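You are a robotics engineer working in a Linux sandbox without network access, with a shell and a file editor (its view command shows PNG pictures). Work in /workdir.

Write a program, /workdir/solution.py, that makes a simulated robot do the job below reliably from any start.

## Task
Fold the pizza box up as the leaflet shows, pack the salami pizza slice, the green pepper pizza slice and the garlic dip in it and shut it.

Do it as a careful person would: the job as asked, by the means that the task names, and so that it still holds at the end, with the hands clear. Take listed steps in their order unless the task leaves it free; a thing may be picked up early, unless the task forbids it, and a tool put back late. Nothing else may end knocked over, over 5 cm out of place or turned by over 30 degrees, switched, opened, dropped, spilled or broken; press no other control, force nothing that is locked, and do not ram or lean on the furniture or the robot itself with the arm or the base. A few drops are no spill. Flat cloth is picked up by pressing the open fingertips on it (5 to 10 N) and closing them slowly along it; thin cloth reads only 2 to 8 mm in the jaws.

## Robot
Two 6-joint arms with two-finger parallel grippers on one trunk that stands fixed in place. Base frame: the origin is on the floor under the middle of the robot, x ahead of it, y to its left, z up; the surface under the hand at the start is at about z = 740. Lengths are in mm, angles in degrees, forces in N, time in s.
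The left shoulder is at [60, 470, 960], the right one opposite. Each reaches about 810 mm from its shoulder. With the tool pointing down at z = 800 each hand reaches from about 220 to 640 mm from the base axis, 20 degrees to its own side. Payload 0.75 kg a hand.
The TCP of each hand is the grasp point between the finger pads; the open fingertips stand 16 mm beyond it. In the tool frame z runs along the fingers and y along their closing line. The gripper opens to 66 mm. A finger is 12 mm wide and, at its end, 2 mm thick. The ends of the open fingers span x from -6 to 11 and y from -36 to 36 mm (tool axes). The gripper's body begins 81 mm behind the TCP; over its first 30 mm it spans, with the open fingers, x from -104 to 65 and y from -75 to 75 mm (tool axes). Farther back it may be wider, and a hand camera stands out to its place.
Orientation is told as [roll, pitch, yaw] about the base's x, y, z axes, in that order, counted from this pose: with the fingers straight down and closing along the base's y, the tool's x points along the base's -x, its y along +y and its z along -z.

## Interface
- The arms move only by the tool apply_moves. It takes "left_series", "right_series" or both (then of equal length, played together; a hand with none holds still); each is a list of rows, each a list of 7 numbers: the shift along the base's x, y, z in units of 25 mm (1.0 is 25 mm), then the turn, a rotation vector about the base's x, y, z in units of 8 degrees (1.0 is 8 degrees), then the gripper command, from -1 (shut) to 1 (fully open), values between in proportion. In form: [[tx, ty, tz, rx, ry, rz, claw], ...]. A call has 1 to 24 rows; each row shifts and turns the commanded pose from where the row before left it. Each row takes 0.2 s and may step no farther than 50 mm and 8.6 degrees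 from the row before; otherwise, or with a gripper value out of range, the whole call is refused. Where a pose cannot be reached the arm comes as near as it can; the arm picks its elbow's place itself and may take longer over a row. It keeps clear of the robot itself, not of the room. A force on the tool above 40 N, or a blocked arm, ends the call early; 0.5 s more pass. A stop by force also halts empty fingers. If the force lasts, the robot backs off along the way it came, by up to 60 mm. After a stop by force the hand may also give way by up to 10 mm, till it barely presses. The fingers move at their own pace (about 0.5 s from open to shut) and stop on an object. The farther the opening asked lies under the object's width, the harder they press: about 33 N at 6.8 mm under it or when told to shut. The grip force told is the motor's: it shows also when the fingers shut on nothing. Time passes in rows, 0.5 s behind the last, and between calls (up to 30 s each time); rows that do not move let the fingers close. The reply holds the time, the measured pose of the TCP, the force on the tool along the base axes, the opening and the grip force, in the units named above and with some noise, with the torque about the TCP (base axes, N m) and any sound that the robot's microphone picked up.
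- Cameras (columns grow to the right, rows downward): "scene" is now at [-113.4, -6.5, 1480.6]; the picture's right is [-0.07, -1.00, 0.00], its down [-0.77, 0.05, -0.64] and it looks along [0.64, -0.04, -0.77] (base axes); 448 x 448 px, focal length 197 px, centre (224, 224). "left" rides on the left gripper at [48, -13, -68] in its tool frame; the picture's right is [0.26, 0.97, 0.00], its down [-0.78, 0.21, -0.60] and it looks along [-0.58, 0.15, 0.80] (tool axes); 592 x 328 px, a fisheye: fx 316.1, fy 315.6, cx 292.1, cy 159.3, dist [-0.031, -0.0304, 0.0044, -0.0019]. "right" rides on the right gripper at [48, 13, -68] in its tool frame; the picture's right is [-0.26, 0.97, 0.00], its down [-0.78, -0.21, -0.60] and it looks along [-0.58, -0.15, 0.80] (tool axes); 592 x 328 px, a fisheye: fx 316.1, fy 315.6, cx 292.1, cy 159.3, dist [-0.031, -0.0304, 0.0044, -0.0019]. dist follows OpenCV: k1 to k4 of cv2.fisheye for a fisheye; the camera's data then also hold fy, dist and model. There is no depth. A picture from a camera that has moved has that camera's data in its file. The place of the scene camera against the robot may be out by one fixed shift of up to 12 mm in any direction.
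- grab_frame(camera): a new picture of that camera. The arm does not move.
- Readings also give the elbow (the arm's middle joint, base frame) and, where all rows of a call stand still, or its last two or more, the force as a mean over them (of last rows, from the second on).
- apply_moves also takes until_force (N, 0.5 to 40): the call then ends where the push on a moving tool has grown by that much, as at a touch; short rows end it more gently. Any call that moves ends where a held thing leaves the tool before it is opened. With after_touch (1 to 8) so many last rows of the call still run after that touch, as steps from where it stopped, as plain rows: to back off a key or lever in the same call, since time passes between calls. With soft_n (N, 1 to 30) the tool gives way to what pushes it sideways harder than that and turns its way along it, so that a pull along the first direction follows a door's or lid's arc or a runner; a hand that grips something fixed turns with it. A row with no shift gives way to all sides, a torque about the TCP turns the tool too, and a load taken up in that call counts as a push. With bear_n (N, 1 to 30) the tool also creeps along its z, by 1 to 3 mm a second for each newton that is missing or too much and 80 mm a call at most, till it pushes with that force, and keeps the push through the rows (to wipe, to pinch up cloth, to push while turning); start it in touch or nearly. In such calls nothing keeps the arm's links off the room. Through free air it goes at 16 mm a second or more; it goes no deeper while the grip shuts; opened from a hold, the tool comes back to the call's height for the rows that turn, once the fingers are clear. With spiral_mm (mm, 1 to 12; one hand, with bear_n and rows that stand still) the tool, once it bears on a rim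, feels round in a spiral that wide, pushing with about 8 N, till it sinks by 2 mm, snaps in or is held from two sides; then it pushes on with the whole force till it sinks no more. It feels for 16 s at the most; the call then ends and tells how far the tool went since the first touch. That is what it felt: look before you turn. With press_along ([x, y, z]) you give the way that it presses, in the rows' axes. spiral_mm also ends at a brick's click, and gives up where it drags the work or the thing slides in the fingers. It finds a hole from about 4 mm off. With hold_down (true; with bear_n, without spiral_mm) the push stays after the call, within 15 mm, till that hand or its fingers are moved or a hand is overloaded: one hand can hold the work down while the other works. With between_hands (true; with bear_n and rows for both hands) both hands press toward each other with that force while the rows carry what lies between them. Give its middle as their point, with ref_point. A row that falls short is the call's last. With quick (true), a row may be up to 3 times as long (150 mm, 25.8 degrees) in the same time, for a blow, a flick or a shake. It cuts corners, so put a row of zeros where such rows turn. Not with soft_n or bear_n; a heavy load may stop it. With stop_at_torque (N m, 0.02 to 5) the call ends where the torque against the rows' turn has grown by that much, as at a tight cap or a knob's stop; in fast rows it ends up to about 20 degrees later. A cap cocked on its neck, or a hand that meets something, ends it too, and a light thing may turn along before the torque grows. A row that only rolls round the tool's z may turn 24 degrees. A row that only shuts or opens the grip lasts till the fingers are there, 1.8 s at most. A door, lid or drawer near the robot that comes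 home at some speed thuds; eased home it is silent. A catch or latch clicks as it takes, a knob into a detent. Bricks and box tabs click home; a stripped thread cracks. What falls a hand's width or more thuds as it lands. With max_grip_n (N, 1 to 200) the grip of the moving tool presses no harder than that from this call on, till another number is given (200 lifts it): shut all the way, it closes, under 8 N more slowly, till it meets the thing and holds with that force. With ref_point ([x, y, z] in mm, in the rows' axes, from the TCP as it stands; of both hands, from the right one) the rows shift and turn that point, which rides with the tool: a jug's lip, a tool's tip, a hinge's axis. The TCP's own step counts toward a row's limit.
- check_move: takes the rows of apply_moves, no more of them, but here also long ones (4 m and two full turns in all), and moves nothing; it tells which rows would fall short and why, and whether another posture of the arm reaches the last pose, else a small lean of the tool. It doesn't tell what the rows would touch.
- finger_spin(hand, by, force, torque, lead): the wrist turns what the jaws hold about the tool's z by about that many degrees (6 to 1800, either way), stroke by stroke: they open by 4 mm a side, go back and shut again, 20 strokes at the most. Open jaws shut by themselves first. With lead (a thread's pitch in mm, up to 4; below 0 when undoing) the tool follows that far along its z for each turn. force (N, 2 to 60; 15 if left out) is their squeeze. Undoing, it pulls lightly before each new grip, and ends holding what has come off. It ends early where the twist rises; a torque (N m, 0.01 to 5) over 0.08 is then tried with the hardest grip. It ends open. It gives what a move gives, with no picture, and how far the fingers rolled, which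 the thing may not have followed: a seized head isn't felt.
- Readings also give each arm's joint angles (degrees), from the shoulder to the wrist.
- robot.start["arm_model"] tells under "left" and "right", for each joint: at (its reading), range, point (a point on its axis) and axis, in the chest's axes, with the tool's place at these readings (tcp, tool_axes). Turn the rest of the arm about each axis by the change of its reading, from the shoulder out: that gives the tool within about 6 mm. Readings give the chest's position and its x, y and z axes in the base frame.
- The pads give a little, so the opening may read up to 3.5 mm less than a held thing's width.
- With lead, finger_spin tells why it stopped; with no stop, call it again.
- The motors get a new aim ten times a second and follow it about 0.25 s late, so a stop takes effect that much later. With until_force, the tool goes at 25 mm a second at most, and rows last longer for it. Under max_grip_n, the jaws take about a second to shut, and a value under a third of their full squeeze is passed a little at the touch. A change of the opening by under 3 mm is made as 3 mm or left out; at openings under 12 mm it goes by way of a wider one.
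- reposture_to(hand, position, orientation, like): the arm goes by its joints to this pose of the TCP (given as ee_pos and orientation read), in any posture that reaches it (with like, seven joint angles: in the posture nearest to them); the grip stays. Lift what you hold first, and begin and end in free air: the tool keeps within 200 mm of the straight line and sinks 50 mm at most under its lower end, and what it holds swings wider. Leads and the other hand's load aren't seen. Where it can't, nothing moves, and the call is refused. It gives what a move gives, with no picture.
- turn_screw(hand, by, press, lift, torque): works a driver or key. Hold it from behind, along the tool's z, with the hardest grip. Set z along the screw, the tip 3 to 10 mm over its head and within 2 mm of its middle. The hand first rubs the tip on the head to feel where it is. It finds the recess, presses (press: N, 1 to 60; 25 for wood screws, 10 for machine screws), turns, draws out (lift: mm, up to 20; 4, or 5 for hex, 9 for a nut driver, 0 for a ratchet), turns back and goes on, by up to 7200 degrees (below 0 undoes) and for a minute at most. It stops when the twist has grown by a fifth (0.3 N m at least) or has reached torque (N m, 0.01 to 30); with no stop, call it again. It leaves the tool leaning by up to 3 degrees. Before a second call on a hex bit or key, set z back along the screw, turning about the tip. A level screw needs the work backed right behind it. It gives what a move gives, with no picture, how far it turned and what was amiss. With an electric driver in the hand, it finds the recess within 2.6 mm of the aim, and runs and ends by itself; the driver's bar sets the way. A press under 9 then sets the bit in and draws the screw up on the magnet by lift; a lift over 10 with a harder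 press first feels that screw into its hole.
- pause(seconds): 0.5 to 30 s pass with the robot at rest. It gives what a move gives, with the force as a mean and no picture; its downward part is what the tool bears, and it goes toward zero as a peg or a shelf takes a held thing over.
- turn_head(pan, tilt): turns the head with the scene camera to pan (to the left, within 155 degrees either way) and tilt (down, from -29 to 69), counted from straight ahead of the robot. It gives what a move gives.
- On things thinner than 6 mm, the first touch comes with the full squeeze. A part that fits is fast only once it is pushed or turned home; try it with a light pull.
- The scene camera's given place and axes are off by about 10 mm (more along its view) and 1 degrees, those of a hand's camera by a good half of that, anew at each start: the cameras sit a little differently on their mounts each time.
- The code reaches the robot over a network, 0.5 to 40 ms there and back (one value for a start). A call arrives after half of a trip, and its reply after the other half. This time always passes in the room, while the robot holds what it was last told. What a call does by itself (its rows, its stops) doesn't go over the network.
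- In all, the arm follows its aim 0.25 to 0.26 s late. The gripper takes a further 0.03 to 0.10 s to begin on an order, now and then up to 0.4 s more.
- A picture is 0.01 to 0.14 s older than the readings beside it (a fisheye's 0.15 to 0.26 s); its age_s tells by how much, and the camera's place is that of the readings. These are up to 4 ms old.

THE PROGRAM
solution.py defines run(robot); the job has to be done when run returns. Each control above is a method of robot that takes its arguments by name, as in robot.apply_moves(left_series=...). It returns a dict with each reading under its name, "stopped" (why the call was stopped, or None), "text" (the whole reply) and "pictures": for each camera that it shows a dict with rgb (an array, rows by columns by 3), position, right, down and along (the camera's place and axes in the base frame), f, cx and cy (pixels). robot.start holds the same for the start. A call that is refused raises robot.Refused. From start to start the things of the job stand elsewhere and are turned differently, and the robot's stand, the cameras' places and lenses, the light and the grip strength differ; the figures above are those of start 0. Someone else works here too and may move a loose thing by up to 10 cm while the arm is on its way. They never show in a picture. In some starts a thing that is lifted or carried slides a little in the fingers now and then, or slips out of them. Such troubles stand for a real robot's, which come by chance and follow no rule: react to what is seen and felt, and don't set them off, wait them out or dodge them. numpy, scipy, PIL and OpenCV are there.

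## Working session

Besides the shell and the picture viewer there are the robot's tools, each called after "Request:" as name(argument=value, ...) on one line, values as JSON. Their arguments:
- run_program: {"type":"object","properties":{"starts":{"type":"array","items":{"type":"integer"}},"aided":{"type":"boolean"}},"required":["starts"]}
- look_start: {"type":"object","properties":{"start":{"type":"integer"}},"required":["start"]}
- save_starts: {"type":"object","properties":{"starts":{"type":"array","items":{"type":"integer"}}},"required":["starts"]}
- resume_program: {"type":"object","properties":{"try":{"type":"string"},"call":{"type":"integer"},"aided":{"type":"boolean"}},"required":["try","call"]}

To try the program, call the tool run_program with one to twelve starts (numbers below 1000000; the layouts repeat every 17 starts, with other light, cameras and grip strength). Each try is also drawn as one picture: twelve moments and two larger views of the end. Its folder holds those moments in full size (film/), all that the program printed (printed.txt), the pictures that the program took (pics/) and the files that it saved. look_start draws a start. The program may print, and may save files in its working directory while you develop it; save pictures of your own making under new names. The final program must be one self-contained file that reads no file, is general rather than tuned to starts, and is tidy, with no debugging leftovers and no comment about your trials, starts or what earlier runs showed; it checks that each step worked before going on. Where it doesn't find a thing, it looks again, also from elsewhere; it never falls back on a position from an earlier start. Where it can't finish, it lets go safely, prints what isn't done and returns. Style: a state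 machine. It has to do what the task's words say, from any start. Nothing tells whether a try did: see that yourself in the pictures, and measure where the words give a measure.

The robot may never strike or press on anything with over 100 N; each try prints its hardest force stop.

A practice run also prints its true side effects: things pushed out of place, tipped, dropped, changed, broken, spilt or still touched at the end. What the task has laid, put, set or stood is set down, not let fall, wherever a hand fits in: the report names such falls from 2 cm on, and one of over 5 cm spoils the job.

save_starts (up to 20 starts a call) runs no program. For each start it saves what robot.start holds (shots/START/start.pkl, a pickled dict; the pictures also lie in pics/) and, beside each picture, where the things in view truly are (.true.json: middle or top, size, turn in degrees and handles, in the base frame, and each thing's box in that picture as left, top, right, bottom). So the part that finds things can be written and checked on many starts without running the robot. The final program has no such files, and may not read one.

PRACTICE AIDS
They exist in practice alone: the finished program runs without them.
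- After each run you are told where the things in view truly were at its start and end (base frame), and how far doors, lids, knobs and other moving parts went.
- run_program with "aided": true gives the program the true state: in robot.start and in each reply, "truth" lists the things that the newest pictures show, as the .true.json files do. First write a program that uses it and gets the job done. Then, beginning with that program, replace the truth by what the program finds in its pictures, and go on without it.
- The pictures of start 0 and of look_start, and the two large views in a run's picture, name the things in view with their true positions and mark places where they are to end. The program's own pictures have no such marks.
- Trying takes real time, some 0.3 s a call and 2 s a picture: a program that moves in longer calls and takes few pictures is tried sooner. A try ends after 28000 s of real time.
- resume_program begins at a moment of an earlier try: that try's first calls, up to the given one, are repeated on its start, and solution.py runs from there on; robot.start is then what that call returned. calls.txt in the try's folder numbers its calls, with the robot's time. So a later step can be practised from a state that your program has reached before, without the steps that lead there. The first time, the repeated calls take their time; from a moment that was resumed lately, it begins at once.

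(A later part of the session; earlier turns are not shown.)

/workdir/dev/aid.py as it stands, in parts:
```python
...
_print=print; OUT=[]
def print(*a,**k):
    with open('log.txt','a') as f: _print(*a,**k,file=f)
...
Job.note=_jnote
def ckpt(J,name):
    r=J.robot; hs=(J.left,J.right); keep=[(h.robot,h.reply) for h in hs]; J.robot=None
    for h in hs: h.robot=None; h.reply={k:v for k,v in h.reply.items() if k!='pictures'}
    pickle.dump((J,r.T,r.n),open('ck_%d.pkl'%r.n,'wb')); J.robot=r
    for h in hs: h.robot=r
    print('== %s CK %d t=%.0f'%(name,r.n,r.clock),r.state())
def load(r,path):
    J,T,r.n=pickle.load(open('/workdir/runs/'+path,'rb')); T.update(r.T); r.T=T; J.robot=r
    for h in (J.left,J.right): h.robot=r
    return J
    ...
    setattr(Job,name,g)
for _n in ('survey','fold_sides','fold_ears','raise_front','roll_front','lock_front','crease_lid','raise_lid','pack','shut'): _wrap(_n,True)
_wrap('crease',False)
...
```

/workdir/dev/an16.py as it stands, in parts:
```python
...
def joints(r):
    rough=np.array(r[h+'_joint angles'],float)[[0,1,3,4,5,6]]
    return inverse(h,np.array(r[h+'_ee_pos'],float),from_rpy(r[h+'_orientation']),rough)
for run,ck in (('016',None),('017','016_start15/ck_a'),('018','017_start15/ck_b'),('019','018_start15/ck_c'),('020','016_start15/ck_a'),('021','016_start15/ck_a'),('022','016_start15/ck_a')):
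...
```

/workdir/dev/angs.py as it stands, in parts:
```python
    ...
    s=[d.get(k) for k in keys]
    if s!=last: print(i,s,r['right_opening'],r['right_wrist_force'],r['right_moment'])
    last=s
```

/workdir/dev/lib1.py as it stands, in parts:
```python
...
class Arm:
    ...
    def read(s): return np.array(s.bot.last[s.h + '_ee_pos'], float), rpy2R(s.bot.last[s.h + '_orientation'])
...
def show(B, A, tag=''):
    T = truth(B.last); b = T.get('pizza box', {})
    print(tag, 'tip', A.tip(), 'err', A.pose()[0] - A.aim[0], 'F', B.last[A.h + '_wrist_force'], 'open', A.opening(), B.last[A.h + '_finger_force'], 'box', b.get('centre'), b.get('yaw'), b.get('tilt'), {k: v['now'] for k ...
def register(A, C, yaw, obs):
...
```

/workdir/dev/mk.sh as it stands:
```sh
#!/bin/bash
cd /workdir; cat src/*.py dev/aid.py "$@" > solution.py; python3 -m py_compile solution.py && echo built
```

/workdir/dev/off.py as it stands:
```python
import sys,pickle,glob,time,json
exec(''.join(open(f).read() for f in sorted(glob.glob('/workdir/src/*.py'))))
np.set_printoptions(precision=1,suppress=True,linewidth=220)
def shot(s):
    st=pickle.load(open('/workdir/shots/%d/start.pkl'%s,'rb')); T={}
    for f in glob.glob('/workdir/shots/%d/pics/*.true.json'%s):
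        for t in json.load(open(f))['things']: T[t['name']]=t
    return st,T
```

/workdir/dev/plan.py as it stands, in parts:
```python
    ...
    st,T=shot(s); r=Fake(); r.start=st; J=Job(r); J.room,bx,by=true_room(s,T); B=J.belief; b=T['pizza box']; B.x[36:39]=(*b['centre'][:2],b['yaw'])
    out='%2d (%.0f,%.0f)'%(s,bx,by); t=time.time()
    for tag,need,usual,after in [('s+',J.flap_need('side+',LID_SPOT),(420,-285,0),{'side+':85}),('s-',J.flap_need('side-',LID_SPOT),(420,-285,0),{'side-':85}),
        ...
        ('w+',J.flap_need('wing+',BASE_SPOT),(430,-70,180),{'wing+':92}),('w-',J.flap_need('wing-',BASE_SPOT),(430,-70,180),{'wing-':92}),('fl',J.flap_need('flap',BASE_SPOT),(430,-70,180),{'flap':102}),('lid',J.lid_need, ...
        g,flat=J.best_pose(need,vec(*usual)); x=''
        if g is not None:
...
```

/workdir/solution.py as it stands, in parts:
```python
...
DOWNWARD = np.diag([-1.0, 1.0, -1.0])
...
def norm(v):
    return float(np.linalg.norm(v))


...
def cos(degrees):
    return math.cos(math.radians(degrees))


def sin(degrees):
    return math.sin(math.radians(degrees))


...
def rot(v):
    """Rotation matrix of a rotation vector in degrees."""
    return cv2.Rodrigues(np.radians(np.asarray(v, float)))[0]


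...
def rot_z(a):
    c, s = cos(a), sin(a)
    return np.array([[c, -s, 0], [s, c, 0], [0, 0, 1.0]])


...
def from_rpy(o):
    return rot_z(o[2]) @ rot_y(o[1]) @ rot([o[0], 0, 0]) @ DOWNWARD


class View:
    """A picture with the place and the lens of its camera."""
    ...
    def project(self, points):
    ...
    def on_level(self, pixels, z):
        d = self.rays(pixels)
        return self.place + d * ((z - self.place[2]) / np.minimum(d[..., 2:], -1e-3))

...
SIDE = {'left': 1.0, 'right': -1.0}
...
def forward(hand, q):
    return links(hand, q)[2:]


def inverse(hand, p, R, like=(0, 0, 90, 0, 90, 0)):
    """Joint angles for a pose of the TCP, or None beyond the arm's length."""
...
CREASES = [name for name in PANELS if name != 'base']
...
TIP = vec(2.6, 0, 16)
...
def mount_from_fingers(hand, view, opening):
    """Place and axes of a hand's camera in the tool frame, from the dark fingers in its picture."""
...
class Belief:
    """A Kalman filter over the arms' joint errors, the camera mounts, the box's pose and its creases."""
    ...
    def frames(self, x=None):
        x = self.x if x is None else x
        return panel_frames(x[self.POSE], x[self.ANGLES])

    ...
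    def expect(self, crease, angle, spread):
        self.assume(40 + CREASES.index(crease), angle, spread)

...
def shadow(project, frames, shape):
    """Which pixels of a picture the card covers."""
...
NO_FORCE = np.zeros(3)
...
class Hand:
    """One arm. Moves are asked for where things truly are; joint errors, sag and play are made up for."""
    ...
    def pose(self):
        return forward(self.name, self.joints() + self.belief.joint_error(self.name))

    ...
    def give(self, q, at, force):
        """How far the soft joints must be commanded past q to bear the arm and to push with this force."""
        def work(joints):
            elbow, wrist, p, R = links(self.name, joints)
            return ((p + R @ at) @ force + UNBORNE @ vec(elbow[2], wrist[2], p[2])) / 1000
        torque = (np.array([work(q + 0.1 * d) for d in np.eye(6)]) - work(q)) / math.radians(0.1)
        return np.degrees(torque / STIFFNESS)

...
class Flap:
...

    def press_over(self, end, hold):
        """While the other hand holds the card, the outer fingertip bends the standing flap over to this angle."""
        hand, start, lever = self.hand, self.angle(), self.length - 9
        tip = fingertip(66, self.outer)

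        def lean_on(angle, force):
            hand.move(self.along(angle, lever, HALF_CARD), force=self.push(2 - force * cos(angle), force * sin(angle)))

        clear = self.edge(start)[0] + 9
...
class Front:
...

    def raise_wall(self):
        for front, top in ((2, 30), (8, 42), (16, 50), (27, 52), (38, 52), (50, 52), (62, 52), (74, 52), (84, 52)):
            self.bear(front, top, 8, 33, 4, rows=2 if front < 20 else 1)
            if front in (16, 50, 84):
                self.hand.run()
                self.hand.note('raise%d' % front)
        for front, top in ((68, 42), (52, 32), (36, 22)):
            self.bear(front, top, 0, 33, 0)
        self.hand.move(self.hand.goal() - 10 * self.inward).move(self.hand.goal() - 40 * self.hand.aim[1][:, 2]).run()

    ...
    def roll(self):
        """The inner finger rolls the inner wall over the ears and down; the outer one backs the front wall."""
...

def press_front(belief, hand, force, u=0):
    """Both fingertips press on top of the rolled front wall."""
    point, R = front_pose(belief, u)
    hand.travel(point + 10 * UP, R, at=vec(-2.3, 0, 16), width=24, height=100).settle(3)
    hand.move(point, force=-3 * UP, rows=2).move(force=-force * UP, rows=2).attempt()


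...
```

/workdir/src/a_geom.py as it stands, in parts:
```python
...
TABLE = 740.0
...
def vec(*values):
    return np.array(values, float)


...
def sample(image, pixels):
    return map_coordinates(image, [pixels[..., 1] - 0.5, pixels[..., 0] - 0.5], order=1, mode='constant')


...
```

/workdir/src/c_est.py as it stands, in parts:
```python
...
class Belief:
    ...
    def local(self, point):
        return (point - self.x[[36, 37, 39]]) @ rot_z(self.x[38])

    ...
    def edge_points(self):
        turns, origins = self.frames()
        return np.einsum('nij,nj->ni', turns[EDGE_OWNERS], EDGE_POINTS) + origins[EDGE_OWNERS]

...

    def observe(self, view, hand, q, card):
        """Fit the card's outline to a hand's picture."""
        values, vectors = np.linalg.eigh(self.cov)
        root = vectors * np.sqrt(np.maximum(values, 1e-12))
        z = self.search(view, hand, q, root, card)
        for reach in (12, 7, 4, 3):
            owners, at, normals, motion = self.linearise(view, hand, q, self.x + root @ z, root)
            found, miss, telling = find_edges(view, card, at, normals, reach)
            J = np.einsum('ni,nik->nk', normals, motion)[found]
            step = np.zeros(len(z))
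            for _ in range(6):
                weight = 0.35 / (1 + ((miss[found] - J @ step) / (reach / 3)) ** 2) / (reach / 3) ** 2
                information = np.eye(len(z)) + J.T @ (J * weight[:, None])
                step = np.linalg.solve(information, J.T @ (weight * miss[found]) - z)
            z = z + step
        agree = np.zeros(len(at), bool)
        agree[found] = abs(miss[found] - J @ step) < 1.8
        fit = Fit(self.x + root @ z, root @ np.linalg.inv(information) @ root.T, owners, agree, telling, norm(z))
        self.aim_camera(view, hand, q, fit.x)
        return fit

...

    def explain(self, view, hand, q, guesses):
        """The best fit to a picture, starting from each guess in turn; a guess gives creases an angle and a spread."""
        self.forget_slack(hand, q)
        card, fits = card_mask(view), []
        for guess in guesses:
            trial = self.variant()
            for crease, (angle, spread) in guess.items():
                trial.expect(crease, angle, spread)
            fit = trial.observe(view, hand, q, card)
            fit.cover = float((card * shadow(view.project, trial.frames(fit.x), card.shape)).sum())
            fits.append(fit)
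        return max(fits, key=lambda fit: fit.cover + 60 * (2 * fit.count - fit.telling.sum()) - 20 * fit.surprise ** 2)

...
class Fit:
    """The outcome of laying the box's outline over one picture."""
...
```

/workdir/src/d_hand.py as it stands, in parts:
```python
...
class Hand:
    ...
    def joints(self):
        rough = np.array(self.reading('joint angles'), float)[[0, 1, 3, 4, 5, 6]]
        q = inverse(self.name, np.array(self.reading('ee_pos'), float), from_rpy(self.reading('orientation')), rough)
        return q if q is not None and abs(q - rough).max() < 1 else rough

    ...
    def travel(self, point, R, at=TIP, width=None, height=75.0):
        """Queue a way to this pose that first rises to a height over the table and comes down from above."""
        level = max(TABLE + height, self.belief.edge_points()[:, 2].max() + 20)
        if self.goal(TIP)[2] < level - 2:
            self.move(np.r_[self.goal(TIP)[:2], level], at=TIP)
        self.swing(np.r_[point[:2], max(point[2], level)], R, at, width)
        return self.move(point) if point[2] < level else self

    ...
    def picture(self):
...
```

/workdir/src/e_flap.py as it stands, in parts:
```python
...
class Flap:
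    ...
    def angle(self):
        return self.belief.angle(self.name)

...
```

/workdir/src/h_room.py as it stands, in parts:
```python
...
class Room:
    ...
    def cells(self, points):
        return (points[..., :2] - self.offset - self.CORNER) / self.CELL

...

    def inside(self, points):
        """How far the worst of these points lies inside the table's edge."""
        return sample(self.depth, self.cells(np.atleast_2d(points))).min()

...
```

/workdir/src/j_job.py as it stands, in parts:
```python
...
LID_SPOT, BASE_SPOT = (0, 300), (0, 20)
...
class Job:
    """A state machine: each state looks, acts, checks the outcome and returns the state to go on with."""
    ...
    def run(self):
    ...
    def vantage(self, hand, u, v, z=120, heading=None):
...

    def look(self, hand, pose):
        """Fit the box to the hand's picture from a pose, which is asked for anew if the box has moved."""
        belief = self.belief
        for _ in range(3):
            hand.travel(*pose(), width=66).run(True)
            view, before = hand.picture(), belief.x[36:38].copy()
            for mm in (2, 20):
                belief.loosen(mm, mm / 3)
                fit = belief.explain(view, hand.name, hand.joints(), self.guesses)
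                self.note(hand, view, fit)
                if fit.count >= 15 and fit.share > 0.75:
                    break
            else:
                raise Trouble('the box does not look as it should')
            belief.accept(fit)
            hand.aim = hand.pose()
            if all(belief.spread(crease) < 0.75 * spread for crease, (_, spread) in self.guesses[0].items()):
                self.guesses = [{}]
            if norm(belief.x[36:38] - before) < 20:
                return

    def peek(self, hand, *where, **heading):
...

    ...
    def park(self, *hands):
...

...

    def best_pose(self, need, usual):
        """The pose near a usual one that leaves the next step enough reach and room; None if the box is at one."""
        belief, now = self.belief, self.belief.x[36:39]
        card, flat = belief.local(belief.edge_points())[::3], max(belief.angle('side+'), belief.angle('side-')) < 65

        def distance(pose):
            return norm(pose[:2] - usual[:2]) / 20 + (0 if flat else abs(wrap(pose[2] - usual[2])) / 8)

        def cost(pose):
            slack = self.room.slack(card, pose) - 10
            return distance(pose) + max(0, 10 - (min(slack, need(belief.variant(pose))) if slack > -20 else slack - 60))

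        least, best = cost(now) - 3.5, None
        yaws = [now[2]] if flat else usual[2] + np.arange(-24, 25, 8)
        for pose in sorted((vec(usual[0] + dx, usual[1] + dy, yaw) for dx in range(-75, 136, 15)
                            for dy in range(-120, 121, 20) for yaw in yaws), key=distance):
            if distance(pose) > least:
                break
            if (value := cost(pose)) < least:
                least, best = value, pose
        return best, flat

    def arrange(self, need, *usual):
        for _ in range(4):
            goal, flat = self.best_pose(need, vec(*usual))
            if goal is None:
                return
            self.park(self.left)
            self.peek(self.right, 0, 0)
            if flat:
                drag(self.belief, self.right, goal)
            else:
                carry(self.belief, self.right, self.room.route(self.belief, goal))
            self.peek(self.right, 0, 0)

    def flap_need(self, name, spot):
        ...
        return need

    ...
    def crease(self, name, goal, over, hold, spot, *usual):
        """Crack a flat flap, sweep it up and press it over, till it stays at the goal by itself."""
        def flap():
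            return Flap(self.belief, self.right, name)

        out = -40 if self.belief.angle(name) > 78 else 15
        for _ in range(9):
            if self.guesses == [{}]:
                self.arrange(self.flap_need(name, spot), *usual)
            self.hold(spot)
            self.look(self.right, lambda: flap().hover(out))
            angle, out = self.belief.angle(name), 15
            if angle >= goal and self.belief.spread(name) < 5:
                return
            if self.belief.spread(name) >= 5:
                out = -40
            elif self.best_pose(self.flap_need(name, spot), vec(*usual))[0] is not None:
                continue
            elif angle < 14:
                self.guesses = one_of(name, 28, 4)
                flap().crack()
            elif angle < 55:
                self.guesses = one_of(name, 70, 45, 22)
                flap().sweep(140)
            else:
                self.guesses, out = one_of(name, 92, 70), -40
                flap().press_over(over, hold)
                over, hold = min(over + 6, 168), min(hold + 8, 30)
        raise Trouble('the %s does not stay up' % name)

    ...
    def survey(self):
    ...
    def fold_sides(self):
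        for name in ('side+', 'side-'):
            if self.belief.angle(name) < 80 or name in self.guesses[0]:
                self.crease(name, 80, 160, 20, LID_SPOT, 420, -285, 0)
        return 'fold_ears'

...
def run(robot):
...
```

```bash
cd /workdir; cat > dev/sub.py <<'E'
def sub(path, *pairs):
    path='/workdir/'+path; s=open(path).read()
    for a,b in zip(pairs[::2],pairs[1::2]):
        assert a in s,(path,a[:70])
        s=s.replace(a,b,1)
    open(path,'w').write(s)
E
python3 - <<'E'
exec(open('/workdir/dev/sub.py').read())
sub('src/j_job.py',
'''        """The pose near a usual one that leaves the next step enough reach and room; None if the box is at one."""
''','''        """The pose near a usual one that leaves the next step most reach and room (None: as it is), and its cost."""
''',
'''        card, flat = belief.local(belief.edge_points())[::3], max(belief.angle('side+'), belief.angle('side-')) < 65
''','''        card, flat, usual = belief.local(belief.edge_points())[::3], self.flat(), vec(*usual)
''',
"        return best, flat\n","        return best, least\n",
"            goal, flat = self.best_pose(need, vec(*usual))\n","            goal, _ = self.best_pose(need, usual)\n",
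"            if flat:\n                drag","            if self.flat():\n                drag",
"self.best_pose(self.flap_need(name, spot), vec(*usual))[0]","self.best_pose(self.flap_need(name, spot), usual)[0]",
'''    def best_pose(''','''    def flat(self):
        return max(self.belief.angle('side+'), self.belief.angle('side-')) < 65

    def best_pose(''',
'''        for name in ('side+', 'side-'):
            if self.belief.angle(name) < 80 or name in self.guesses[0]:
                self.crease(name, 80, 160, 20, LID_SPOT, 420, -285, 0)
''','''        usual = (420, -285, 0)
        for name in sorted(('side+', 'side-'), key=lambda side: (side not in self.guesses[0],
                                                                 self.best_pose(self.flap_need(side, LID_SPOT), usual)[1])):
            if self.belief.angle(name) < 80 or name in self.guesses[0]:
                self.crease(name, 80, 160, 20, LID_SPOT, *usual)
''')
sub('dev/plan.py',"g,flat=J.best_pose(need,vec(*usual)); x=''","g,_=J.best_pose(need,usual); flat=J.flat(); x=''",
"    out='%2d","    print(s,[(J.best_pose(J.flap_need(n,LID_SPOT),(420,-285,0))) for n in ('side+','side-')]); continue\n    out='%2d")
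E
python3 dev/plan.py 0 1 5 8 9 11 14| sed 's/array//g; s/np.float64//g' | cut -c1-130; sed -i '/for n in (.side+.,.side-.)\]); continue/d' dev/plan.py
cat > dev/e45.py <<'E'
def main(r):
    J=Job(r); J.survey(); L=J.left; J.park(J.right); J.peek(L,0,300)
    L.travel(*L.vantage(vec(330,280,960),vec(1,0,0))).run(True); L.picture()
    for n in ('salami pizza slice','green pepper pizza slice','garlic dip'):
        p=vec(*r.T[n]['centre'])
        for z,h in ((110,vec(1,0,0)),(45,vec(0,-1,0))):
            L.travel(*L.vantage(vec(max(p[0],275),p[1],p[2]+z),h)).run(True); v=L.picture(); r.log.append(('note',('food',n,v.place,v.axes),{}))
E
dev/mk.sh dev/e45.py
```

```text
0 [(([ 465., -225.,    5.]), (14.193338361061876)), (([ 510., -345.,    5.]), (6.406842608341341))]
1 [(([ 390., -165.,   10.]), np.float32(33.80212)), (([ 510., -365.,   10.]), (6.2222064538785045))]
5 [(([ 405., -165.,   11.]), (12.605892269855666)), (([ 435., -285.,   11.]), 0.75)]
8 [(([ 495., -285.,   22.]), (34.635911587527886)), (([ 435., -265.,   22.]), 1.25)]
9 [(([ 405., -165.,   12.]), (12.926144896403422)), (([ 435., -285.,   12.]), (0.8280829545389281))]
11 [(([ 405., -185.,    7.]), (8.187597841323932)), (([ 510., -345.,    7.]), (6.478226758303313))]
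14 [(([ 405., -185.,    6.]), (7.789736597285693)), (([ 420., -285.,    6.]), (0.17576473616742305))]
built
```

Request:
run_program(starts=[17,19,25,28], aided=true)

```text
start 17: the program ran to its end; ended at 0 s after 0 calls; force stops 0; side effects: none; picture: runs/056_start17/film.png
truly, at the start (base frame, mm): pizza box middle [539.0, -265.0, 741.0], turned 5.0 degrees; salami pizza slice middle [636.0, 243.0, 761.0], turned -90.0 degrees; pizza box inside top [539.0, -264.0, 743.0], turned 5.0 degrees; green pepper pizza slice middle [549.0, 242.0, 761.0], turned 90.0 degrees; garlic dip middle [454.0, 243.0, 764.0], turned -90.0 degrees; pizza box left back ear middle [418.0, -160.0, 741.0], turned to 0.0 degrees (shut 90.0, open 0.0); pizza box left lid wing middle [417.0, -45.0, 741.0], turned to 0.0 degrees (shut 90.0, open 0.0); pizza box left side middle [428.0, -275.0, 741.0], turned to 0.0 degrees (shut 90.0, open 0.0); pizza box back wall middle [528.0, -149.0, 741.0], turned to -0.0 degrees (shut 90.0, open 0.0); pizza box lid middle [518.0, -39.0, 741.0], turned to 0.0 degrees (shut 90.0, open 0.0); pizza box left front ear middle [439.0, -392.0, 741.0], turned to -0.0 degrees (shut 90.0, open 0.0); pizza box lid flap middle [508.0, 67.0, 741.0], turned to 0.0 degrees (shut 90.0, open 0.0); pizza box front wall middle [549.0, -381.0, 741.0], turned to -0.0 degrees (shut 90.0, open 0.0); pizza box right back ear middle [639.0, -140.0, 741.0], turned to 0.0 degrees (shut 90.0, open 0.0); pizza box right lid wing middle [618.0, -26.0, 741.0], turned to 0.0 degrees (shut 90.0, open 0.0); pizza box wall top middle [552.0, -409.0, 741.0], turned to -0.0 degrees (shut 90.0, open 0.0)
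truly, at the end (base frame, mm): pizza box middle [539.0, -265.0, 741.0], turned 5.0 degrees; salami pizza slice middle [636.0, 243.0, 761.0], turned -90.0 degrees; pizza box inside top [539.0, -264.0, 743.0], turned 5.0 degrees; green pepper pizza slice middle [549.0, 242.0, 761.0], turned 90.0 degrees; garlic dip middle [454.0, 243.0, 764.0], turned -90.0 degrees; pizza box left back ear middle [418.0, -160.0, 741.0], turned to 0.0 degrees (shut 90.0, open 0.0); pizza box left lid wing middle [417.0, -45.0, 741.0], turned to 0.0 degrees (shut 90.0, open 0.0); pizza box left side middle [428.0, -275.0, 741.0], turned to 0.0 degrees (shut 90.0, open 0.0); pizza box back wall middle [528.0, -149.0, 741.0], turned to -0.0 degrees (shut 90.0, open 0.0); pizza box lid middle [518.0, -39.0, 741.0], turned to 0.0 degrees (shut 90.0, open 0.0); pizza box left front ear middle [439.0, -392.0, 741.0], turned to -0.0 degrees (shut 90.0, open 0.0); pizza box lid flap middle [508.0, 67.0, 741.0], turned to 0.0 degrees (shut 90.0, open 0.0); pizza box front wall middle [549.0, -381.0, 741.0], turned to -0.0 degrees (shut 90.0, open 0.0); pizza box right back ear middle [639.0, -140.0, 741.0], turned to 0.0 degrees (shut 90.0, open 0.0); pizza box right lid wing middle [618.0, -26.0, 741.0], turned to 0.0 degrees (shut 90.0, open 0.0); pizza box wall top middle [552.0, -409.0, 741.0], turned to -0.0 degrees (shut 90.0, open 0.0)
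truly, parts that move: pizza box left back ear turns from 90 (shut) to 0 (open) degrees: 0 at the start, 0 to 0 on the way, 0 at the end; pizza box left lid wing turns from 90 (shut) to 0 (open) degrees: 0 at the start, 0 to 0 on the way, 0 at the end; pizza box left side turns from 90 (shut) to 0 (open) degrees: 0 at the start, 0 to 0 on the way, 0 at the end; pizza box back wall turns from 90 (shut) to 0 (open) degrees: -0 at the start, -0 to -0 on the way, -0 at the end; pizza box lid turns from 90 (shut) to 0 (open) degrees: 0 at the start, 0 to 0 on the way, 0 at the end; pizza box left front ear turns from 90 (shut) to 0 (open) degrees: -0 at the start, -0 to -0 on the way, -0 at the end; pizza box lid flap turns from 90 (shut) to 0 (open) degrees: 0 at the start, 0 to 0 on the way, 0 at the end; pizza box front wall turns from 90 (shut) to 0 (open) degrees: -0 at the start, -0 to -0 on the way, -0 at the end
CRASH

start 19: the program ran to its end; ended at 0 s after 0 calls; force stops 0; side effects: none; picture: runs/056_start19/film.png
truly, at the start (base frame, mm): pizza box middle [264.0, -195.0, 741.0], turned -5.0 degrees; salami pizza slice middle [442.0, 290.0, 761.0], turned -90.0 degrees; pizza box inside top [264.0, -193.0, 743.0], turned -5.0 degrees; green pepper pizza slice middle [355.0, 289.0, 761.0], turned 90.0 degrees; garlic dip middle [260.0, 290.0, 764.0], turned -90.0 degrees; pizza serving board middle [350.0, 290.0, 746.0], turned -90.0 degrees; pizza box lid flap middle [295.0, 138.0, 741.0], turned to 0.0 degrees (shut 90.0, open 0.0); pizza box back wall middle [275.0, -79.0, 741.0], turned to -0.0 degrees (shut 90.0, open 0.0); pizza box right back ear middle [385.0, -90.0, 741.0], turned to 0.0 degrees (shut 90.0, open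 0.0); pizza box left back ear middle [164.0, -69.0, 741.0], turned to 0.0 degrees (shut 90.0, open 0.0); pizza box lid middle [285.0, 32.0, 741.0], turned to 0.0 degrees (shut 90.0, open 0.0); pizza box right lid wing middle [386.0, 25.0, 741.0], turned to 0.0 degrees (shut 90.0, open 0.0); pizza box right side middle [375.0, -205.0, 741.0], turned to 0.0 degrees (shut 90.0, open 0.0); pizza box left side middle [153.0, -184.0, 741.0], turned to -0.0 degrees (shut 90.0, open 0.0); pizza box left lid wing middle [185.0, 44.0, 741.0], turned to 0.0 degrees (shut 90.0, open 0.0); pizza box front wall middle [253.0, -310.0, 741.0], turned to -0.0 degrees (shut 90.0, open 0.0)
truly, at the end (base frame, mm): pizza box middle [264.0, -195.0, 741.0], turned -5.0 degrees; salami pizza slice middle [442.0, 290.0, 761.0], turned -90.0 degrees; pizza box inside top [264.0, -193.0, 743.0], turned -5.0 degrees; green pepper pizza slice middle [355.0, 289.0, 761.0], turned 90.0 degrees; garlic dip middle [260.0, 290.0, 764.0], turned -90.0 degrees; pizza serving board middle [350.0, 290.0, 746.0], turned -90.0 degrees; pizza box lid flap middle [295.0, 138.0, 741.0], turned to 0.0 degrees (shut 90.0, open 0.0); pizza box back wall middle [275.0, -79.0, 741.0], turned to -0.0 degrees (shut 90.0, open 0.0); pizza box right back ear middle [385.0, -90.0, 741.0], turned to 0.0 degrees (shut 90.0, open 0.0); pizza box left back ear middle [164.0, -69.0, 741.0], turned to 0.0 degrees (shut 90.0, open 0.0); pizza box lid middle [285.0, 32.0, 741.0], turned to 0.0 degrees (shut 90.0, open 0.0); pizza box right lid wing middle [386.0, 25.0, 741.0], turned to 0.0 degrees (shut 90.0, open 0.0); pizza box right side middle [375.0, -205.0, 741.0], turned to 0.0 degrees (shut 90.0, open 0.0);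 pizza box left side middle [153.0, -184.0, 741.0], turned to -0.0 degrees (shut 90.0, open 0.0); pizza box left lid wing middle [185.0, 44.0, 741.0], turned to 0.0 degrees (shut 90.0, open 0.0); pizza box front wall middle [253.0, -310.0, 741.0], turned to -0.0 degrees (shut 90.0, open 0.0)
truly, parts that move: pizza box lid flap turns from 90 (shut) to 0 (open) degrees: 0 at the start, 0 to 0 on the way, 0 at the end; pizza box back wall turns from 90 (shut) to 0 (open) degrees: -0 at the start, -0 to -0 on the way, -0 at the end; pizza box right back ear turns from 90 (shut) to 0 (open) degrees: 0 at the start, 0 to 0 on the way, 0 at the end; pizza box left back ear turns from 90 (shut) to 0 (open) degrees: 0 at the start, 0 to 0 on the way, 0 at the end; pizza box lid turns from 90 (shut) to 0 (open) degrees: 0 at the start, 0 to 0 on the way, 0 at the end; pizza box right lid wing turns from 90 (shut) to 0 (open) degrees: 0 at the start, 0 to 0 on the way, 0 at the end; pizza box right side turns from 90 (shut) to 0 (open) degrees: 0 at the start, 0 to 0 on the way, 0 at the end; pizza box left side turns from 90 (shut) to 0 (open) degrees: -0 at the start, -0 to -0 on the way, -0 at the end
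CRASH

start 25: the program ran to its end; ended at 0 s after 0 calls; force stops 0; side effects: none; picture: runs/056_start25/film.png
truly, at the start (base frame, mm): pizza box middle [339.0, -186.0, 741.0], turned 22.0 degrees; salami pizza slice middle [492.0, 290.0, 761.0], turned -90.0 degrees; pizza box inside top [338.0, -185.0, 743.0], turned 22.0 degrees; green pepper pizza slice middle [405.0, 289.0, 761.0], turned 90.0 degrees; garlic dip middle [310.0, 290.0, 764.0], turned -90.0 degrees; pizza box back wall middle [295.0, -79.0, 741.0], turned to -0.0 degrees (shut 90.0, open 0.0); pizza serving board middle [400.0, 290.0, 746.0], turned -90.0 degrees; pizza box lid middle [253.0, 24.0, 741.0], turned to -0.0 degrees (shut 90.0, open 0.0); pizza box left back ear middle [192.0, -121.0, 741.0], turned to 0.0 degrees (shut 90.0, open 0.0); pizza box right back ear middle [398.0, -37.0, 741.0], turned to 0.0 degrees (shut 90.0, open 0.0); pizza box left lid wing middle [158.0, -11.0, 741.0], turned to 0.0 degrees (shut 90.0, open 0.0); pizza box right lid wing middle [345.0, 65.0, 741.0], turned to 0.0 degrees (shut 90.0, open 0.0); pizza box left side middle [236.0, -228.0, 741.0], turned to 0.0 degrees (shut 90.0, open 0.0); pizza box right side middle [442.0, -145.0, 741.0], turned to -0.0 degrees (shut 90.0, open 0.0); pizza box lid flap middle [213.0, 123.0, 741.0], turned to 0.0 degrees (shut 90.0, open 0.0); pizza box front wall middle [383.0, -294.0, 741.0], turned to -0.0 degrees (shut 90.0, open 0.0)
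truly, at the end (base frame, mm): pizza box middle [339.0, -186.0, 741.0], turned 22.0 degrees; salami pizza slice middle [492.0, 290.0, 761.0], turned -90.0 degrees; pizza box inside top [338.0, -185.0, 743.0], turned 22.0 degrees; green pepper pizza slice middle [405.0, 289.0, 761.0], turned 90.0 degrees; garlic dip middle [310.0, 290.0, 764.0], turned -90.0 degrees; pizza box back wall middle [295.0, -79.0, 741.0], turned to -0.0 degrees (shut 90.0, open 0.0); pizza serving board middle [400.0, 290.0, 746.0], turned -90.0 degrees; pizza box lid middle [253.0, 24.0, 741.0], turned to -0.0 degrees (shut 90.0, open 0.0); pizza box left back ear middle [192.0, -121.0, 741.0], turned to 0.0 degrees (shut 90.0, open 0.0); pizza box right back ear middle [398.0, -37.0, 741.0], turned to 0.0 degrees (shut 90.0, open 0.0); pizza box left lid wing middle [158.0, -11.0, 741.0], turned to 0.0 degrees (shut 90.0, open 0.0); pizza box right lid wing middle [345.0, 65.0, 741.0], turned to 0.0 degrees (shut 90.0, open 0.0); pizza box left side middle [236.0, -228.0, 741.0], turned to 0.0 degrees (shut 90.0, open 0.0); pizza box right side middle [442.0, -145.0, 741.0], turned to -0.0 degrees (shut 90.0, open 0.0); pizza box lid flap middle [213.0, 123.0, 741.0], turned to 0.0 degrees (shut 90.0, open 0.0); pizza box front wall middle [383.0, -294.0, 741.0], turned to -0.0 degrees (shut 90.0, open 0.0)
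truly, parts that move: pizza box back wall turns from 90 (shut) to 0 (open) degrees: -0 at the start, -0 to -0 on the way, -0 at the end; pizza box lid turns from 90 (shut) to 0 (open) degrees: -0 at the start, -0 to -0 on the way, -0 at the end; pizza box left back ear turns from 90 (shut) to 0 (open) degrees: 0 at the start, 0 to 0 on the way, 0 at the end; pizza box right back ear turns from 90 (shut) to 0 (open) degrees: 0 at the start, 0 to 0 on the way, 0 at the end; pizza box left lid wing turns from 90 (shut) to 0 (open) degrees: 0 at the start, 0 to 0 on the way, 0 at the end; pizza box right lid wing turns from 90 (shut) to 0 (open) degrees: 0 at the start, 0 to 0 on the way, 0 at the end; pizza box left side turns from 90 (shut) to 0 (open) degrees: 0 at the start, 0 to 0 on the way, 0 at the end; pizza box right side turns from 90 (shut) to 0 (open) degrees: -0 at the start, -0 to -0 on the way, -0 at the end
CRASH

start 28: the program ran to its end; ended at 0 s after 0 calls; force stops 0; side effects: none; picture: runs/056_start28/film.png
truly, at the start (base frame, mm): pizza box middle [485.0, -262.0, 741.0], turned 7.0 degrees; salami pizza slice middle [634.0, 302.0, 761.0], turned -91.0 degrees; pizza box inside top [485.0, -260.0, 743.0], turned 7.0 degrees; green pepper pizza slice middle [547.0, 302.0, 761.0], turned 89.0 degrees; garlic dip middle [452.0, 304.0, 764.0], turned -91.0 degrees; pizza box left back ear middle [362.0, -160.0, 741.0], turned to 0.0 degrees (shut 90.0, open 0.0); pizza box left lid wing middle [358.0, -44.0, 741.0], turned to 0.0 degrees (shut 90.0, open 0.0); pizza box lid flap middle [447.0, 70.0, 741.0], turned to 0.0 degrees (shut 90.0, open 0.0); pizza serving board middle [542.0, 303.0, 746.0], turned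 -91.0 degrees; pizza box back wall middle [472.0, -146.0, 741.0], turned to -0.0 degrees (shut 90.0, open 0.0); pizza box lid middle [459.0, -36.0, 741.0], turned to 0.0 degrees (shut 90.0, open 0.0); pizza box left side middle [375.0, -275.0, 741.0], turned to 0.0 degrees (shut 90.0, open 0.0); pizza box right lid wing middle [559.0, -21.0, 741.0], turned to 0.0 degrees (shut 90.0, open 0.0); pizza box right back ear middle [582.0, -134.0, 741.0], turned to 0.0 degrees (shut 90.0, open 0.0); pizza box left front ear middle [388.0, -391.0, 741.0], turned to -0.0 degrees (shut 90.0, open 0.0); pizza box right side middle [596.0, -249.0, 741.0], turned to 0.0 degrees (shut 90.0, open 0.0)
truly, at the end (base frame, mm): pizza box middle [485.0, -262.0, 741.0], turned 7.0 degrees; salami pizza slice middle [634.0, 302.0, 761.0], turned -91.0 degrees; pizza box inside top [485.0, -260.0, 743.0], turned 7.0 degrees; green pepper pizza slice middle [547.0, 302.0, 761.0], turned 89.0 degrees; garlic dip middle [452.0, 304.0, 764.0], turned -91.0 degrees; pizza box left back ear middle [362.0, -160.0, 741.0], turned to 0.0 degrees (shut 90.0, open 0.0); pizza box left lid wing middle [358.0, -44.0, 741.0], turned to 0.0 degrees (shut 90.0, open 0.0); pizza box lid flap middle [447.0, 70.0, 741.0], turned to 0.0 degrees (shut 90.0, open 0.0); pizza serving board middle [542.0, 303.0, 746.0], turned -91.0 degrees; pizza box back wall middle [472.0, -146.0, 741.0], turned to -0.0 degrees (shut 90.0, open 0.0); pizza box lid middle [459.0, -36.0, 741.0], turned to 0.0 degrees (shut 90.0, open 0.0); pizza box left side middle [375.0, -275.0, 741.0], turned to 0.0 degrees (shut 90.0, open 0.0); pizza box right lid wing middle [559.0, -21.0, 741.0], turned to 0.0 degrees (shut 90.0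, open 0.0); pizza box right back ear middle [582.0, -134.0, 741.0], turned to 0.0 degrees (shut 90.0, open 0.0); pizza box left front ear middle [388.0, -391.0, 741.0], turned to -0.0 degrees (shut 90.0, open 0.0); pizza box right side middle [596.0, -249.0, 741.0], turned to 0.0 degrees (shut 90.0, open 0.0)
truly, parts that move: pizza box left back ear turns from 90 (shut) to 0 (open) degrees: 0 at the start, 0 to 0 on the way, 0 at the end; pizza box left lid wing turns from 90 (shut) to 0 (open) degrees: 0 at the start, 0 to 0 on the way, 0 at the end; pizza box lid flap turns from 90 (shut) to 0 (open) degrees: 0 at the start, 0 to 0 on the way, 0 at the end; pizza box back wall turns from 90 (shut) to 0 (open) degrees: -0 at the start, -0 to -0 on the way, -0 at the end; pizza box lid turns from 90 (shut) to 0 (open) degrees: 0 at the start, 0 to 0 on the way, 0 at the end; pizza box left side turns from 90 (shut) to 0 (open) degrees: 0 at the start, 0 to 0 on the way, 0 at the end; pizza box right lid wing turns from 90 (shut) to 0 (open) degrees: 0 at the start, 0 to 0 on the way, 0 at the end; pizza box right back ear turns from 90 (shut) to 0 (open) degrees: 0 at the start, 0 to 0 on the way, 0 at the end
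CRASH
```

```bash
cd /workdir; for d in $(ls -d runs/* | tail -4); do echo $d; cat $d/log.txt; done
```

```text
runs/056_start17
    J=Job(r); J.survey(); L=J.left; J.park(J.right); J.peek(L,0,300)
              ~~~~~~~~^^
  File "solution.py", line 1719, in g
    ckpt(J,name+(' '+a[0] if a and isinstance(a[0],str) else '')); return f(J,*a,**k)
    ~~~~^^^^^^^^^^^^^^^^^^^^^^^^^^^^^^^^^^^^^^^^^^^^^^^^^^^^^^^^^
  File "solution.py", line 1706, in ckpt
    pickle.dump((J,r.T,r.n),open('ck_%d.pkl'%r.n,'wb')); J.robot=r
    ~~~~~~~~~~~^^^^^^^^^^^^^^^^^^^^^^^^^^^^^^^^^^^^^^^^
_pickle.PicklingError: Can't pickle <class '<run_path>.Job'>: import of module '<run_path>' failed

END t=0 real=0 539,-265,741 y5 t0 
runs/056_start19
    J=Job(r); J.survey(); L=J.left; J.park(J.right); J.peek(L,0,300)
              ~~~~~~~~^^
  File "solution.py", line 1719, in g
    ckpt(J,name+(' '+a[0] if a and isinstance(a[0],str) else '')); return f(J,*a,**k)
    ~~~~^^^^^^^^^^^^^^^^^^^^^^^^^^^^^^^^^^^^^^^^^^^^^^^^^^^^^^^^^
  File "solution.py", line 1706, in ckpt
    pickle.dump((J,r.T,r.n),open('ck_%d.pkl'%r.n,'wb')); J.robot=r
    ~~~~~~~~~~~^^^^^^^^^^^^^^^^^^^^^^^^^^^^^^^^^^^^^^^^
_pickle.PicklingError: Can't pickle <class '<run_path>.Job'>: import of module '<run_path>' failed

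END t=0 real=0 264,-195,741 y-5 t0 
runs/056_start25
    J=Job(r); J.survey(); L=J.left; J.park(J.right); J.peek(L,0,300)
              ~~~~~~~~^^
  File "solution.py", line 1719, in g
    ckpt(J,name+(' '+a[0] if a and isinstance(a[0],str) else '')); return f(J,*a,**k)
    ~~~~^^^^^^^^^^^^^^^^^^^^^^^^^^^^^^^^^^^^^^^^^^^^^^^^^^^^^^^^^
  File "solution.py", line 1706, in ckpt
    pickle.dump((J,r.T,r.n),open('ck_%d.pkl'%r.n,'wb')); J.robot=r
    ~~~~~~~~~~~^^^^^^^^^^^^^^^^^^^^^^^^^^^^^^^^^^^^^^^^
_pickle.PicklingError: Can't pickle <class '<run_path>.Job'>: import of module '<run_path>' failed

END t=0 real=0 339,-186,741 y22 t0 
runs/056_start28
    J=Job(r); J.survey(); L=J.left; J.park(J.right); J.peek(L,0,300)
              ~~~~~~~~^^
  File "solution.py", line 1719, in g
    ckpt(J,name+(' '+a[0] if a and isinstance(a[0],str) else '')); return f(J,*a,**k)
    ~~~~^^^^^^^^^^^^^^^^^^^^^^^^^^^^^^^^^^^^^^^^^^^^^^^^^^^^^^^^^
  File "solution.py", line 1706, in ckpt
    pickle.dump((J,r.T,r.n),open('ck_%d.pkl'%r.n,'wb')); J.robot=r
    ~~~~~~~~~~~^^^^^^^^^^^^^^^^^^^^^^^^^^^^^^^^^^^^^^^^
_pickle.PicklingError: Can't pickle <class '<run_path>.Job'>: import of module '<run_path>' failed

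END t=0 real=0 485,-262,741 y7 t0 
```

```bash
cd /workdir; python3 - <<'E'
exec(open('/workdir/dev/sub.py').read())
sub('dev/aid.py','def ckpt(J,name):','''import sys,types
_m=sys.modules['sol']=types.ModuleType('sol')
for _c in list(globals().values()):
    if isinstance(_c,type) and _c.__module__==Job.__module__ and _c is not Job: _c.__module__='sol'; setattr(_m,_c.__name__,_c)
Job.__module__='sol'; _m.Job=Job
def ckpt(J,name):''')
E
cat > dev/mock.py <<'E'
import sys,os,glob,json,pickle,runpy
os.makedirs('/tmp/mock',exist_ok=True); os.chdir('/tmp/mock'); open('log.txt','w').close()
exec(compile(open('/workdir/solution.py').read(),'solution.py','exec'))
s=int(sys.argv[1]); st=pickle.load(open('/workdir/shots/%d/start.pkl'%s,'rb')); TT={}
for f in glob.glob('/workdir/shots/%d/pics/*.true.json'%s):
    for t in json.load(open(f))['things']: TT[t['name']]=t
W=Belief(); b=TT['pizza box']; W.x[36:39]=(*b['centre'][:2],b['yaw']); sal=TT['salami pizza slice']['centre']; bx,by=sal[0]-92,sal[1]
FOOD={n:vec(*TT[n]['centre'][:2],TT[n]['yaw'],752) for n in ('salami pizza slice','green pepper pizza slice','garlic dip')}
def poly(im,v,pts,c):
    pts=np.array(pts,float); P=np.vstack([np.linspace(a,b,30) for a,b in zip(pts,np.roll(pts,-1,0))]); cv2.fillPoly(im,[np.round((v.project(P)-.5).clip(-2000,2000)*8).astype(np.int32)],c,shift=3)
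def rect(x0,x1,y0,y1,z): return [(x0,y0,z),(x1,y0,z),(x1,y1,z),(x0,y1,z)]
class Mock:
    class Refused(Exception): pass
    def __init__(m):
        m.clock=0; m.click=False; m.pose={h:(np.array(st[h+'_ee_pos'],float),from_rpy(st[h+'_orientation'])) for h in SIDE}; m.open={h:66. for h in SIDE}; m.held=None
        m.q={h:np.array(st[h+'_joint angles'],float)[[0,1,3,4,5,6]] for h in SIDE}; m.v={h:View(st['pictures'][h]) for h in SIDE}
        m.dark={h:cv2.morphologyEx((m.v[h].light<62).astype(np.uint8),cv2.MORPH_CLOSE,np.ones((15,15)))>0 for h in SIDE}
        m.mount={h:mount_from_fingers(h,View(st['pictures'][h]),66) for h in SIDE}; m.start=dict(m.reply(),pictures=st['pictures'])
    def actual(m,h):
        q=inverse(h,*m.pose[h],m.q[h]); m.q[h]=m.q[h] if q is None else q
        H=Hand.__new__(Hand); H.name=h; return m.q[h]-H.give(m.q[h],TIP,NO_FORCE)
    def reply(m):
        r={'clock':m.clock,'stopped':None,'text':'heard: click, click' if m.click else ''}; m.click=False
        for h in SIDE:
            q=m.actual(h); p,R=forward(h,q); M=R@DOWNWARD.T
            r.update({h+'_ee_pos':p,h+'_orientation':np.degrees([math.atan2(M[2,1],M[2,2]),-math.asin(M[2,0]),math.atan2(M[1,0],M[0,0])]),h+'_opening':m.open[h],h+'_finger_force':0,h+'_wrist_force':[0,0,0],h+'_joint angles':np.insert(q,2,0)})
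        r['truth']=[dict(name='pizza box',centre=[*W.x[36:38],741],yaw=W.x[38])]+[dict(name=c,now=W.angle(c)) for c in CREASES]+[dict(name=n,centre=[f[0],f[1],f[3]+9],yaw=f[2]) for n,f in FOOD.items()]; return r
    def apply_moves(m,left_series=None,right_series=None,**k):
        for h,rows in (('left',left_series),('right',right_series)):
            for row in rows or []:
                row=np.array(row); assert norm(row[:3])<=2.001 and norm(row[3:6])<=1.076
                p,R=m.pose[h]; m.pose[h]=(p+row[:3]*25,rot(row[3:6]*8)@R); m.open[h]=(row[6]+1)*33; m.clock+=.2; q=m.actual(h)
                if m.pose[h][0][0]<245: raise m.Refused('x<250')
                if h=='left':
                    p,R=forward(h,q); yaw=math.degrees(math.atan2(R[1,1],R[0,1]))
                    for n,f in FOOD.items():
                        w=50 if 'dip' in n else 37
                        if m.held is None and m.open[h]<w and norm(p[:2]-f[:2])<28 and p[2]<f[3]+26: m.held=(n,rot_z(-yaw)@(f[[0,1,3]]-p),f[2]-yaw,w)
                    if m.held:
                        n,d,a,w=m.held; FOOD[n][[0,1,3]]=p+rot_z(yaw)@d; FOOD[n][2]=yaw+a
                        if m.open[h]>w: m.held=None; FOOD[n][3]=743
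                        else: m.open[h]=w
        m.clock+=.8; return m.reply()
    def pause(m,seconds): m.clock+=seconds; return m.reply()
    def turn_head(m,**k): return m.reply()
    def grab_frame(m,camera):
        pic=dict(st['pictures'][camera]); v=View(pic)
        if camera!='scene':
            p,R=forward(camera,m.actual(camera)); v.place,v.axes=p+R@m.mount[camera][0],m.mount[camera][1]@R.T
        im=np.zeros_like(pic['rgb']); im[:]=(150,110,80); P=v.on_level(np.dstack(np.meshgrid(np.arange(v.width)+.5,np.arange(v.height)+.5)),740)
        im[(P[...,0]>bx-195)&(P[...,0]<bx+600)&(P[...,1]>by-945)&(P[...,1]<by+255)]=(110,165,125)
        poly(im,v,rect(bx+255,bx+600,by-520,by-125,740),(230,230,230)); poly(im,v,rect(bx-140,bx+140,by-85,by+85,752),(160,108,68))
        im[shadow(v.project,W.frames(),im.shape[:2])>0]=(175,145,105)
        for n,f in FOOD.items():
            at=lambda pts,z:[f[[0,1,3]]+rot_z(f[2])@vec(x,y,z) for x,y in pts]; ring=lambda x,y,r:[(x+r*cos(a),y+r*sin(a)) for a in range(0,360,30)]
            if 'dip' in n: poly(im,v,at(ring(0,0,25.5),24),(50,160,80)); poly(im,v,at(ring(0,0,8),24),(230,230,230))
            else:
                poly(im,v,at([(-57,0),(45,-25),(45,25)],10),(235,195,100)); poly(im,v,at([(45,-25),(55,-28),(55,28),(45,25)],15),(215,145,65))
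                for x,y in ((-10,0),(25,10),(25,-10)): poly(im,v,at(ring(x,y,7),10),(190,50,40) if 'sal' in n else (70,140,40))
        if camera!='scene': im[m.dark[camera]]=pic['rgb'][m.dark[camera]]
        pic['rgb']=im; r=m.reply(); r['pictures']={camera:pic}; return r
M=Mock()
def after(obj,name,fn):
    f=getattr(obj,name) if obj else globals()[name]
    def g(*a,**k): r=f(*a,**k); fn(*a); return r
    setattr(obj,name,g) if obj else globals().__setitem__(name,g)
def put(**k):
    for c,a in k.items(): W.expect(c,a,1)
after(Flap,'crack',lambda f:put(**{f.name:28})); after(Flap,'sweep',lambda f,*a:put(**{f.name:70})); after(Flap,'press_over',lambda f,e,h:put(**{f.name:85 if 'side' in f.name else e-57}))
after(None,'fold_ear',lambda B,h,n,*a:put(**{n:92}))
def moved(B,*a): W.x[36:39]=B.x[36:39]+vec(4,-3,1)
after(None,'carry',moved); after(None,'drag',moved)
after(Front,'raise_wall',lambda f:put(front=33,top=33)); after(Front,'roll',lambda f:put(front=90,top=80,inner=100))
def clicked(*a):
    if W.angle('top')==80: put(top=88,inner=92,**{'side+':90,'side-':90}); M.click=True
after(None,'press_front',clicked); after(Lid,'lift',lambda l:put(back=14))
after(Lid,'push',lambda l,a,b:put(back=42) if b==25 else put(back=88,lid=90) if b>170 else 0)
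run(M); _print(''.join(l for l in open('log.txt') if not l.startswith('  #'))[-int(sys.argv[2]) if len(sys.argv)>2 else -1500:])
E
dev/mk.sh; time python3 dev/mock.py 8 7000
```

```text
built
== survey CK 0 t=0 339,-186,741 y22 t0 
 #7 look r n90 0.72 s0.3 at 340,-185,22 off 1,1,-0.1 z-0.0 
 #7 look r n90 0.72 s0.3 at 340,-185,22 off 1,1,-0.4 z-0.0 
survey: the box does not look as it should
 #15 look r n67 0.78 s0.3 at 340,-186,22 off 1,-0,0.0 z0.0 
== survey CK 15 t=20 339,-186,741 y22 t0 
 #21 look r n89 0.72 s0.4 at 341,-184,22 off 2,2,-0.1 z-0.0 
 #21 look r n89 0.72 s0.4 at 341,-184,22 off 2,2,-0.1 z-0.0 
survey: the box does not look as it should
 #29 look r n68 0.82 s0.2 at 340,-185,22 off 1,1,-0.1 z-0.0 
== survey CK 29 t=37 339,-186,741 y22 t0 
 #35 look r n89 0.72 s0.2 at 341,-185,22 off 2,1,-0.0 z-0.0 
 #35 look r n89 0.72 s0.1 at 341,-185,22 off 2,1,0.0 z-0.0 
survey: the box does not look as it should
 #43 look r n67 0.83 s0.2 at 341,-185,22 off 2,1,-0.0 z-0.0 
== survey CK 43 t=53 339,-186,741 y22 t0 
 #49 look r n89 0.72 s0.2 at 341,-185,22 off 2,1,-0.0 z-0.0 
 #49 look r n89 0.72 s0.2 at 341,-185,22 off 2,1,-0.0 z-0.0 
survey: the box does not look as it should
 #57 look r n67 0.83 s0.0 at 340,-185,22 off 1,1,0.0 z-0.0 
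== survey CK 57 t=70 339,-186,741 y22 t0 
 #63 look r n89 0.72 s0.1 at 341,-185,22 off 2,1,0.0 z-0.0 
 #63 look r n89 0.72 s0.1 at 341,-185,22 off 2,1,0.0 z-0.0 
survey: the box does not look as it should
Not done: the step "survey" did not work, and what follows it is left.
END t=85 real=11 339,-186,741 y22 t0 

real	0m12.200s
user	0m15.791s
sys	0m0.260s
```

```bash
cd /workdir; python3 - <<'E'
exec(open('/workdir/dev/sub.py').read())
sub('src/c_est.py',
"    def explain(self, view, hand, q, guesses):","    def explain(self, view, hand, q, guesses, room):",
"fit = trial.observe(view, hand, q, card)","fit = trial.observe(view, hand, q, card, room)",
"    def observe(self, view, hand, q, card):","    def observe(self, view, hand, q, card, room):",
"        fit = Fit(self.x + root @ z,","        telling &= room.bare(view.on_level(at, TABLE))\n        fit = Fit(self.x + root @ z,")
sub('src/h_room.py','''    def inside(self, points):''','''    def bare(self, points):
        """Which of these points lie on free table."""
        at = self.cells(points)
        return (sample(self.depth, at) > 15) & (sample(self.gaps, at) > 15)

    def inside(self, points):''')
sub('src/j_job.py',"hand.joints(), self.guesses)","hand.joints(), self.guesses, self.room)")
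E
dev/mk.sh; time python3 dev/mock.py 8 9000
```

```text
built
== survey CK 0 t=0 339,-186,741 y22 t0 
 #7 look r n90 1.00 s0.3 at 340,-185,22 off 1,1,-0.1 z-0.0 
 #10 look r n88 1.00 s0.9 at 341,-185,22 off 2,1,-0.3 z-0.0 
 #13 look r n62 1.00 s0.3 at 340,-185,22 off 1,1,-0.4 z-0.0 
== fold_sides CK 13 t=20 339,-186,741 y22 t0 
== crease side- CK 13 t=20 339,-186,741 y22 t0 
 #16 look r n65 1.00 s0.2 at 340,-185,22 off 1,1,-0.3 z-0.0 
fold_sides: the right hand is held up
 #26 look r n68 1.00 s0.2 at 341,-185,22 off 2,1,-0.2 z-0.0 
== fold_sides CK 26 t=38 339,-186,741 y22 t0 
== crease side- CK 26 t=38 339,-186,741 y22 t0 
 #29 look r n71 1.00 s0.1 at 341,-185,22 off 2,1,-0.3 z-0.0 
fold_sides: the right hand is held up
 #40 look r n68 1.00 s0.1 at 341,-185,22 off 2,1,-0.2 z-0.0 
== fold_sides CK 40 t=54 339,-186,741 y22 t0 
== crease side- CK 40 t=54 339,-186,741 y22 t0 
 #43 look r n71 1.00 s0.2 at 341,-185,22 off 2,1,-0.2 z-0.0 
fold_sides: the right hand is held up
 #54 look r n69 1.00 s0.3 at 341,-184,22 off 2,2,-0.3 z-0.0 
== fold_sides CK 54 t=70 339,-186,741 y22 t0 
== crease side- CK 54 t=70 339,-186,741 y22 t0 
 #57 look r n72 0.99 s0.4 at 340,-185,22 off 1,1,-0.2 z-0.0 
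 #62 look r n62 1.00 s0.7 at 439,-267,23 off 0,1,-0.1 z-0.0 
 #65 look l n131 0.99 s0.2 at 439,-268,23 off 0,0,-0.0 z0.0 
fold_sides: the left hand is held up
 #76 look r n79 1.00 s0.2 at 440,-268,23 off 1,0,-0.0 z0.0 
== fold_sides CK 76 t=103 439,-268,741 y23 t0 
== crease side- CK 76 t=103 439,-268,741 y23 t0 
 #79 look l n128 0.99 s0.2 at 440,-268,23 off 1,0,0.0 z0.0 
fold_sides: the left hand is held up
Not done: the step "fold_sides" did not work, and what follows it is left.
END t=124 real=9 439,-268,741 y23 t0 

real	0m10.121s
user	0m13.581s
sys	0m0.293s
```

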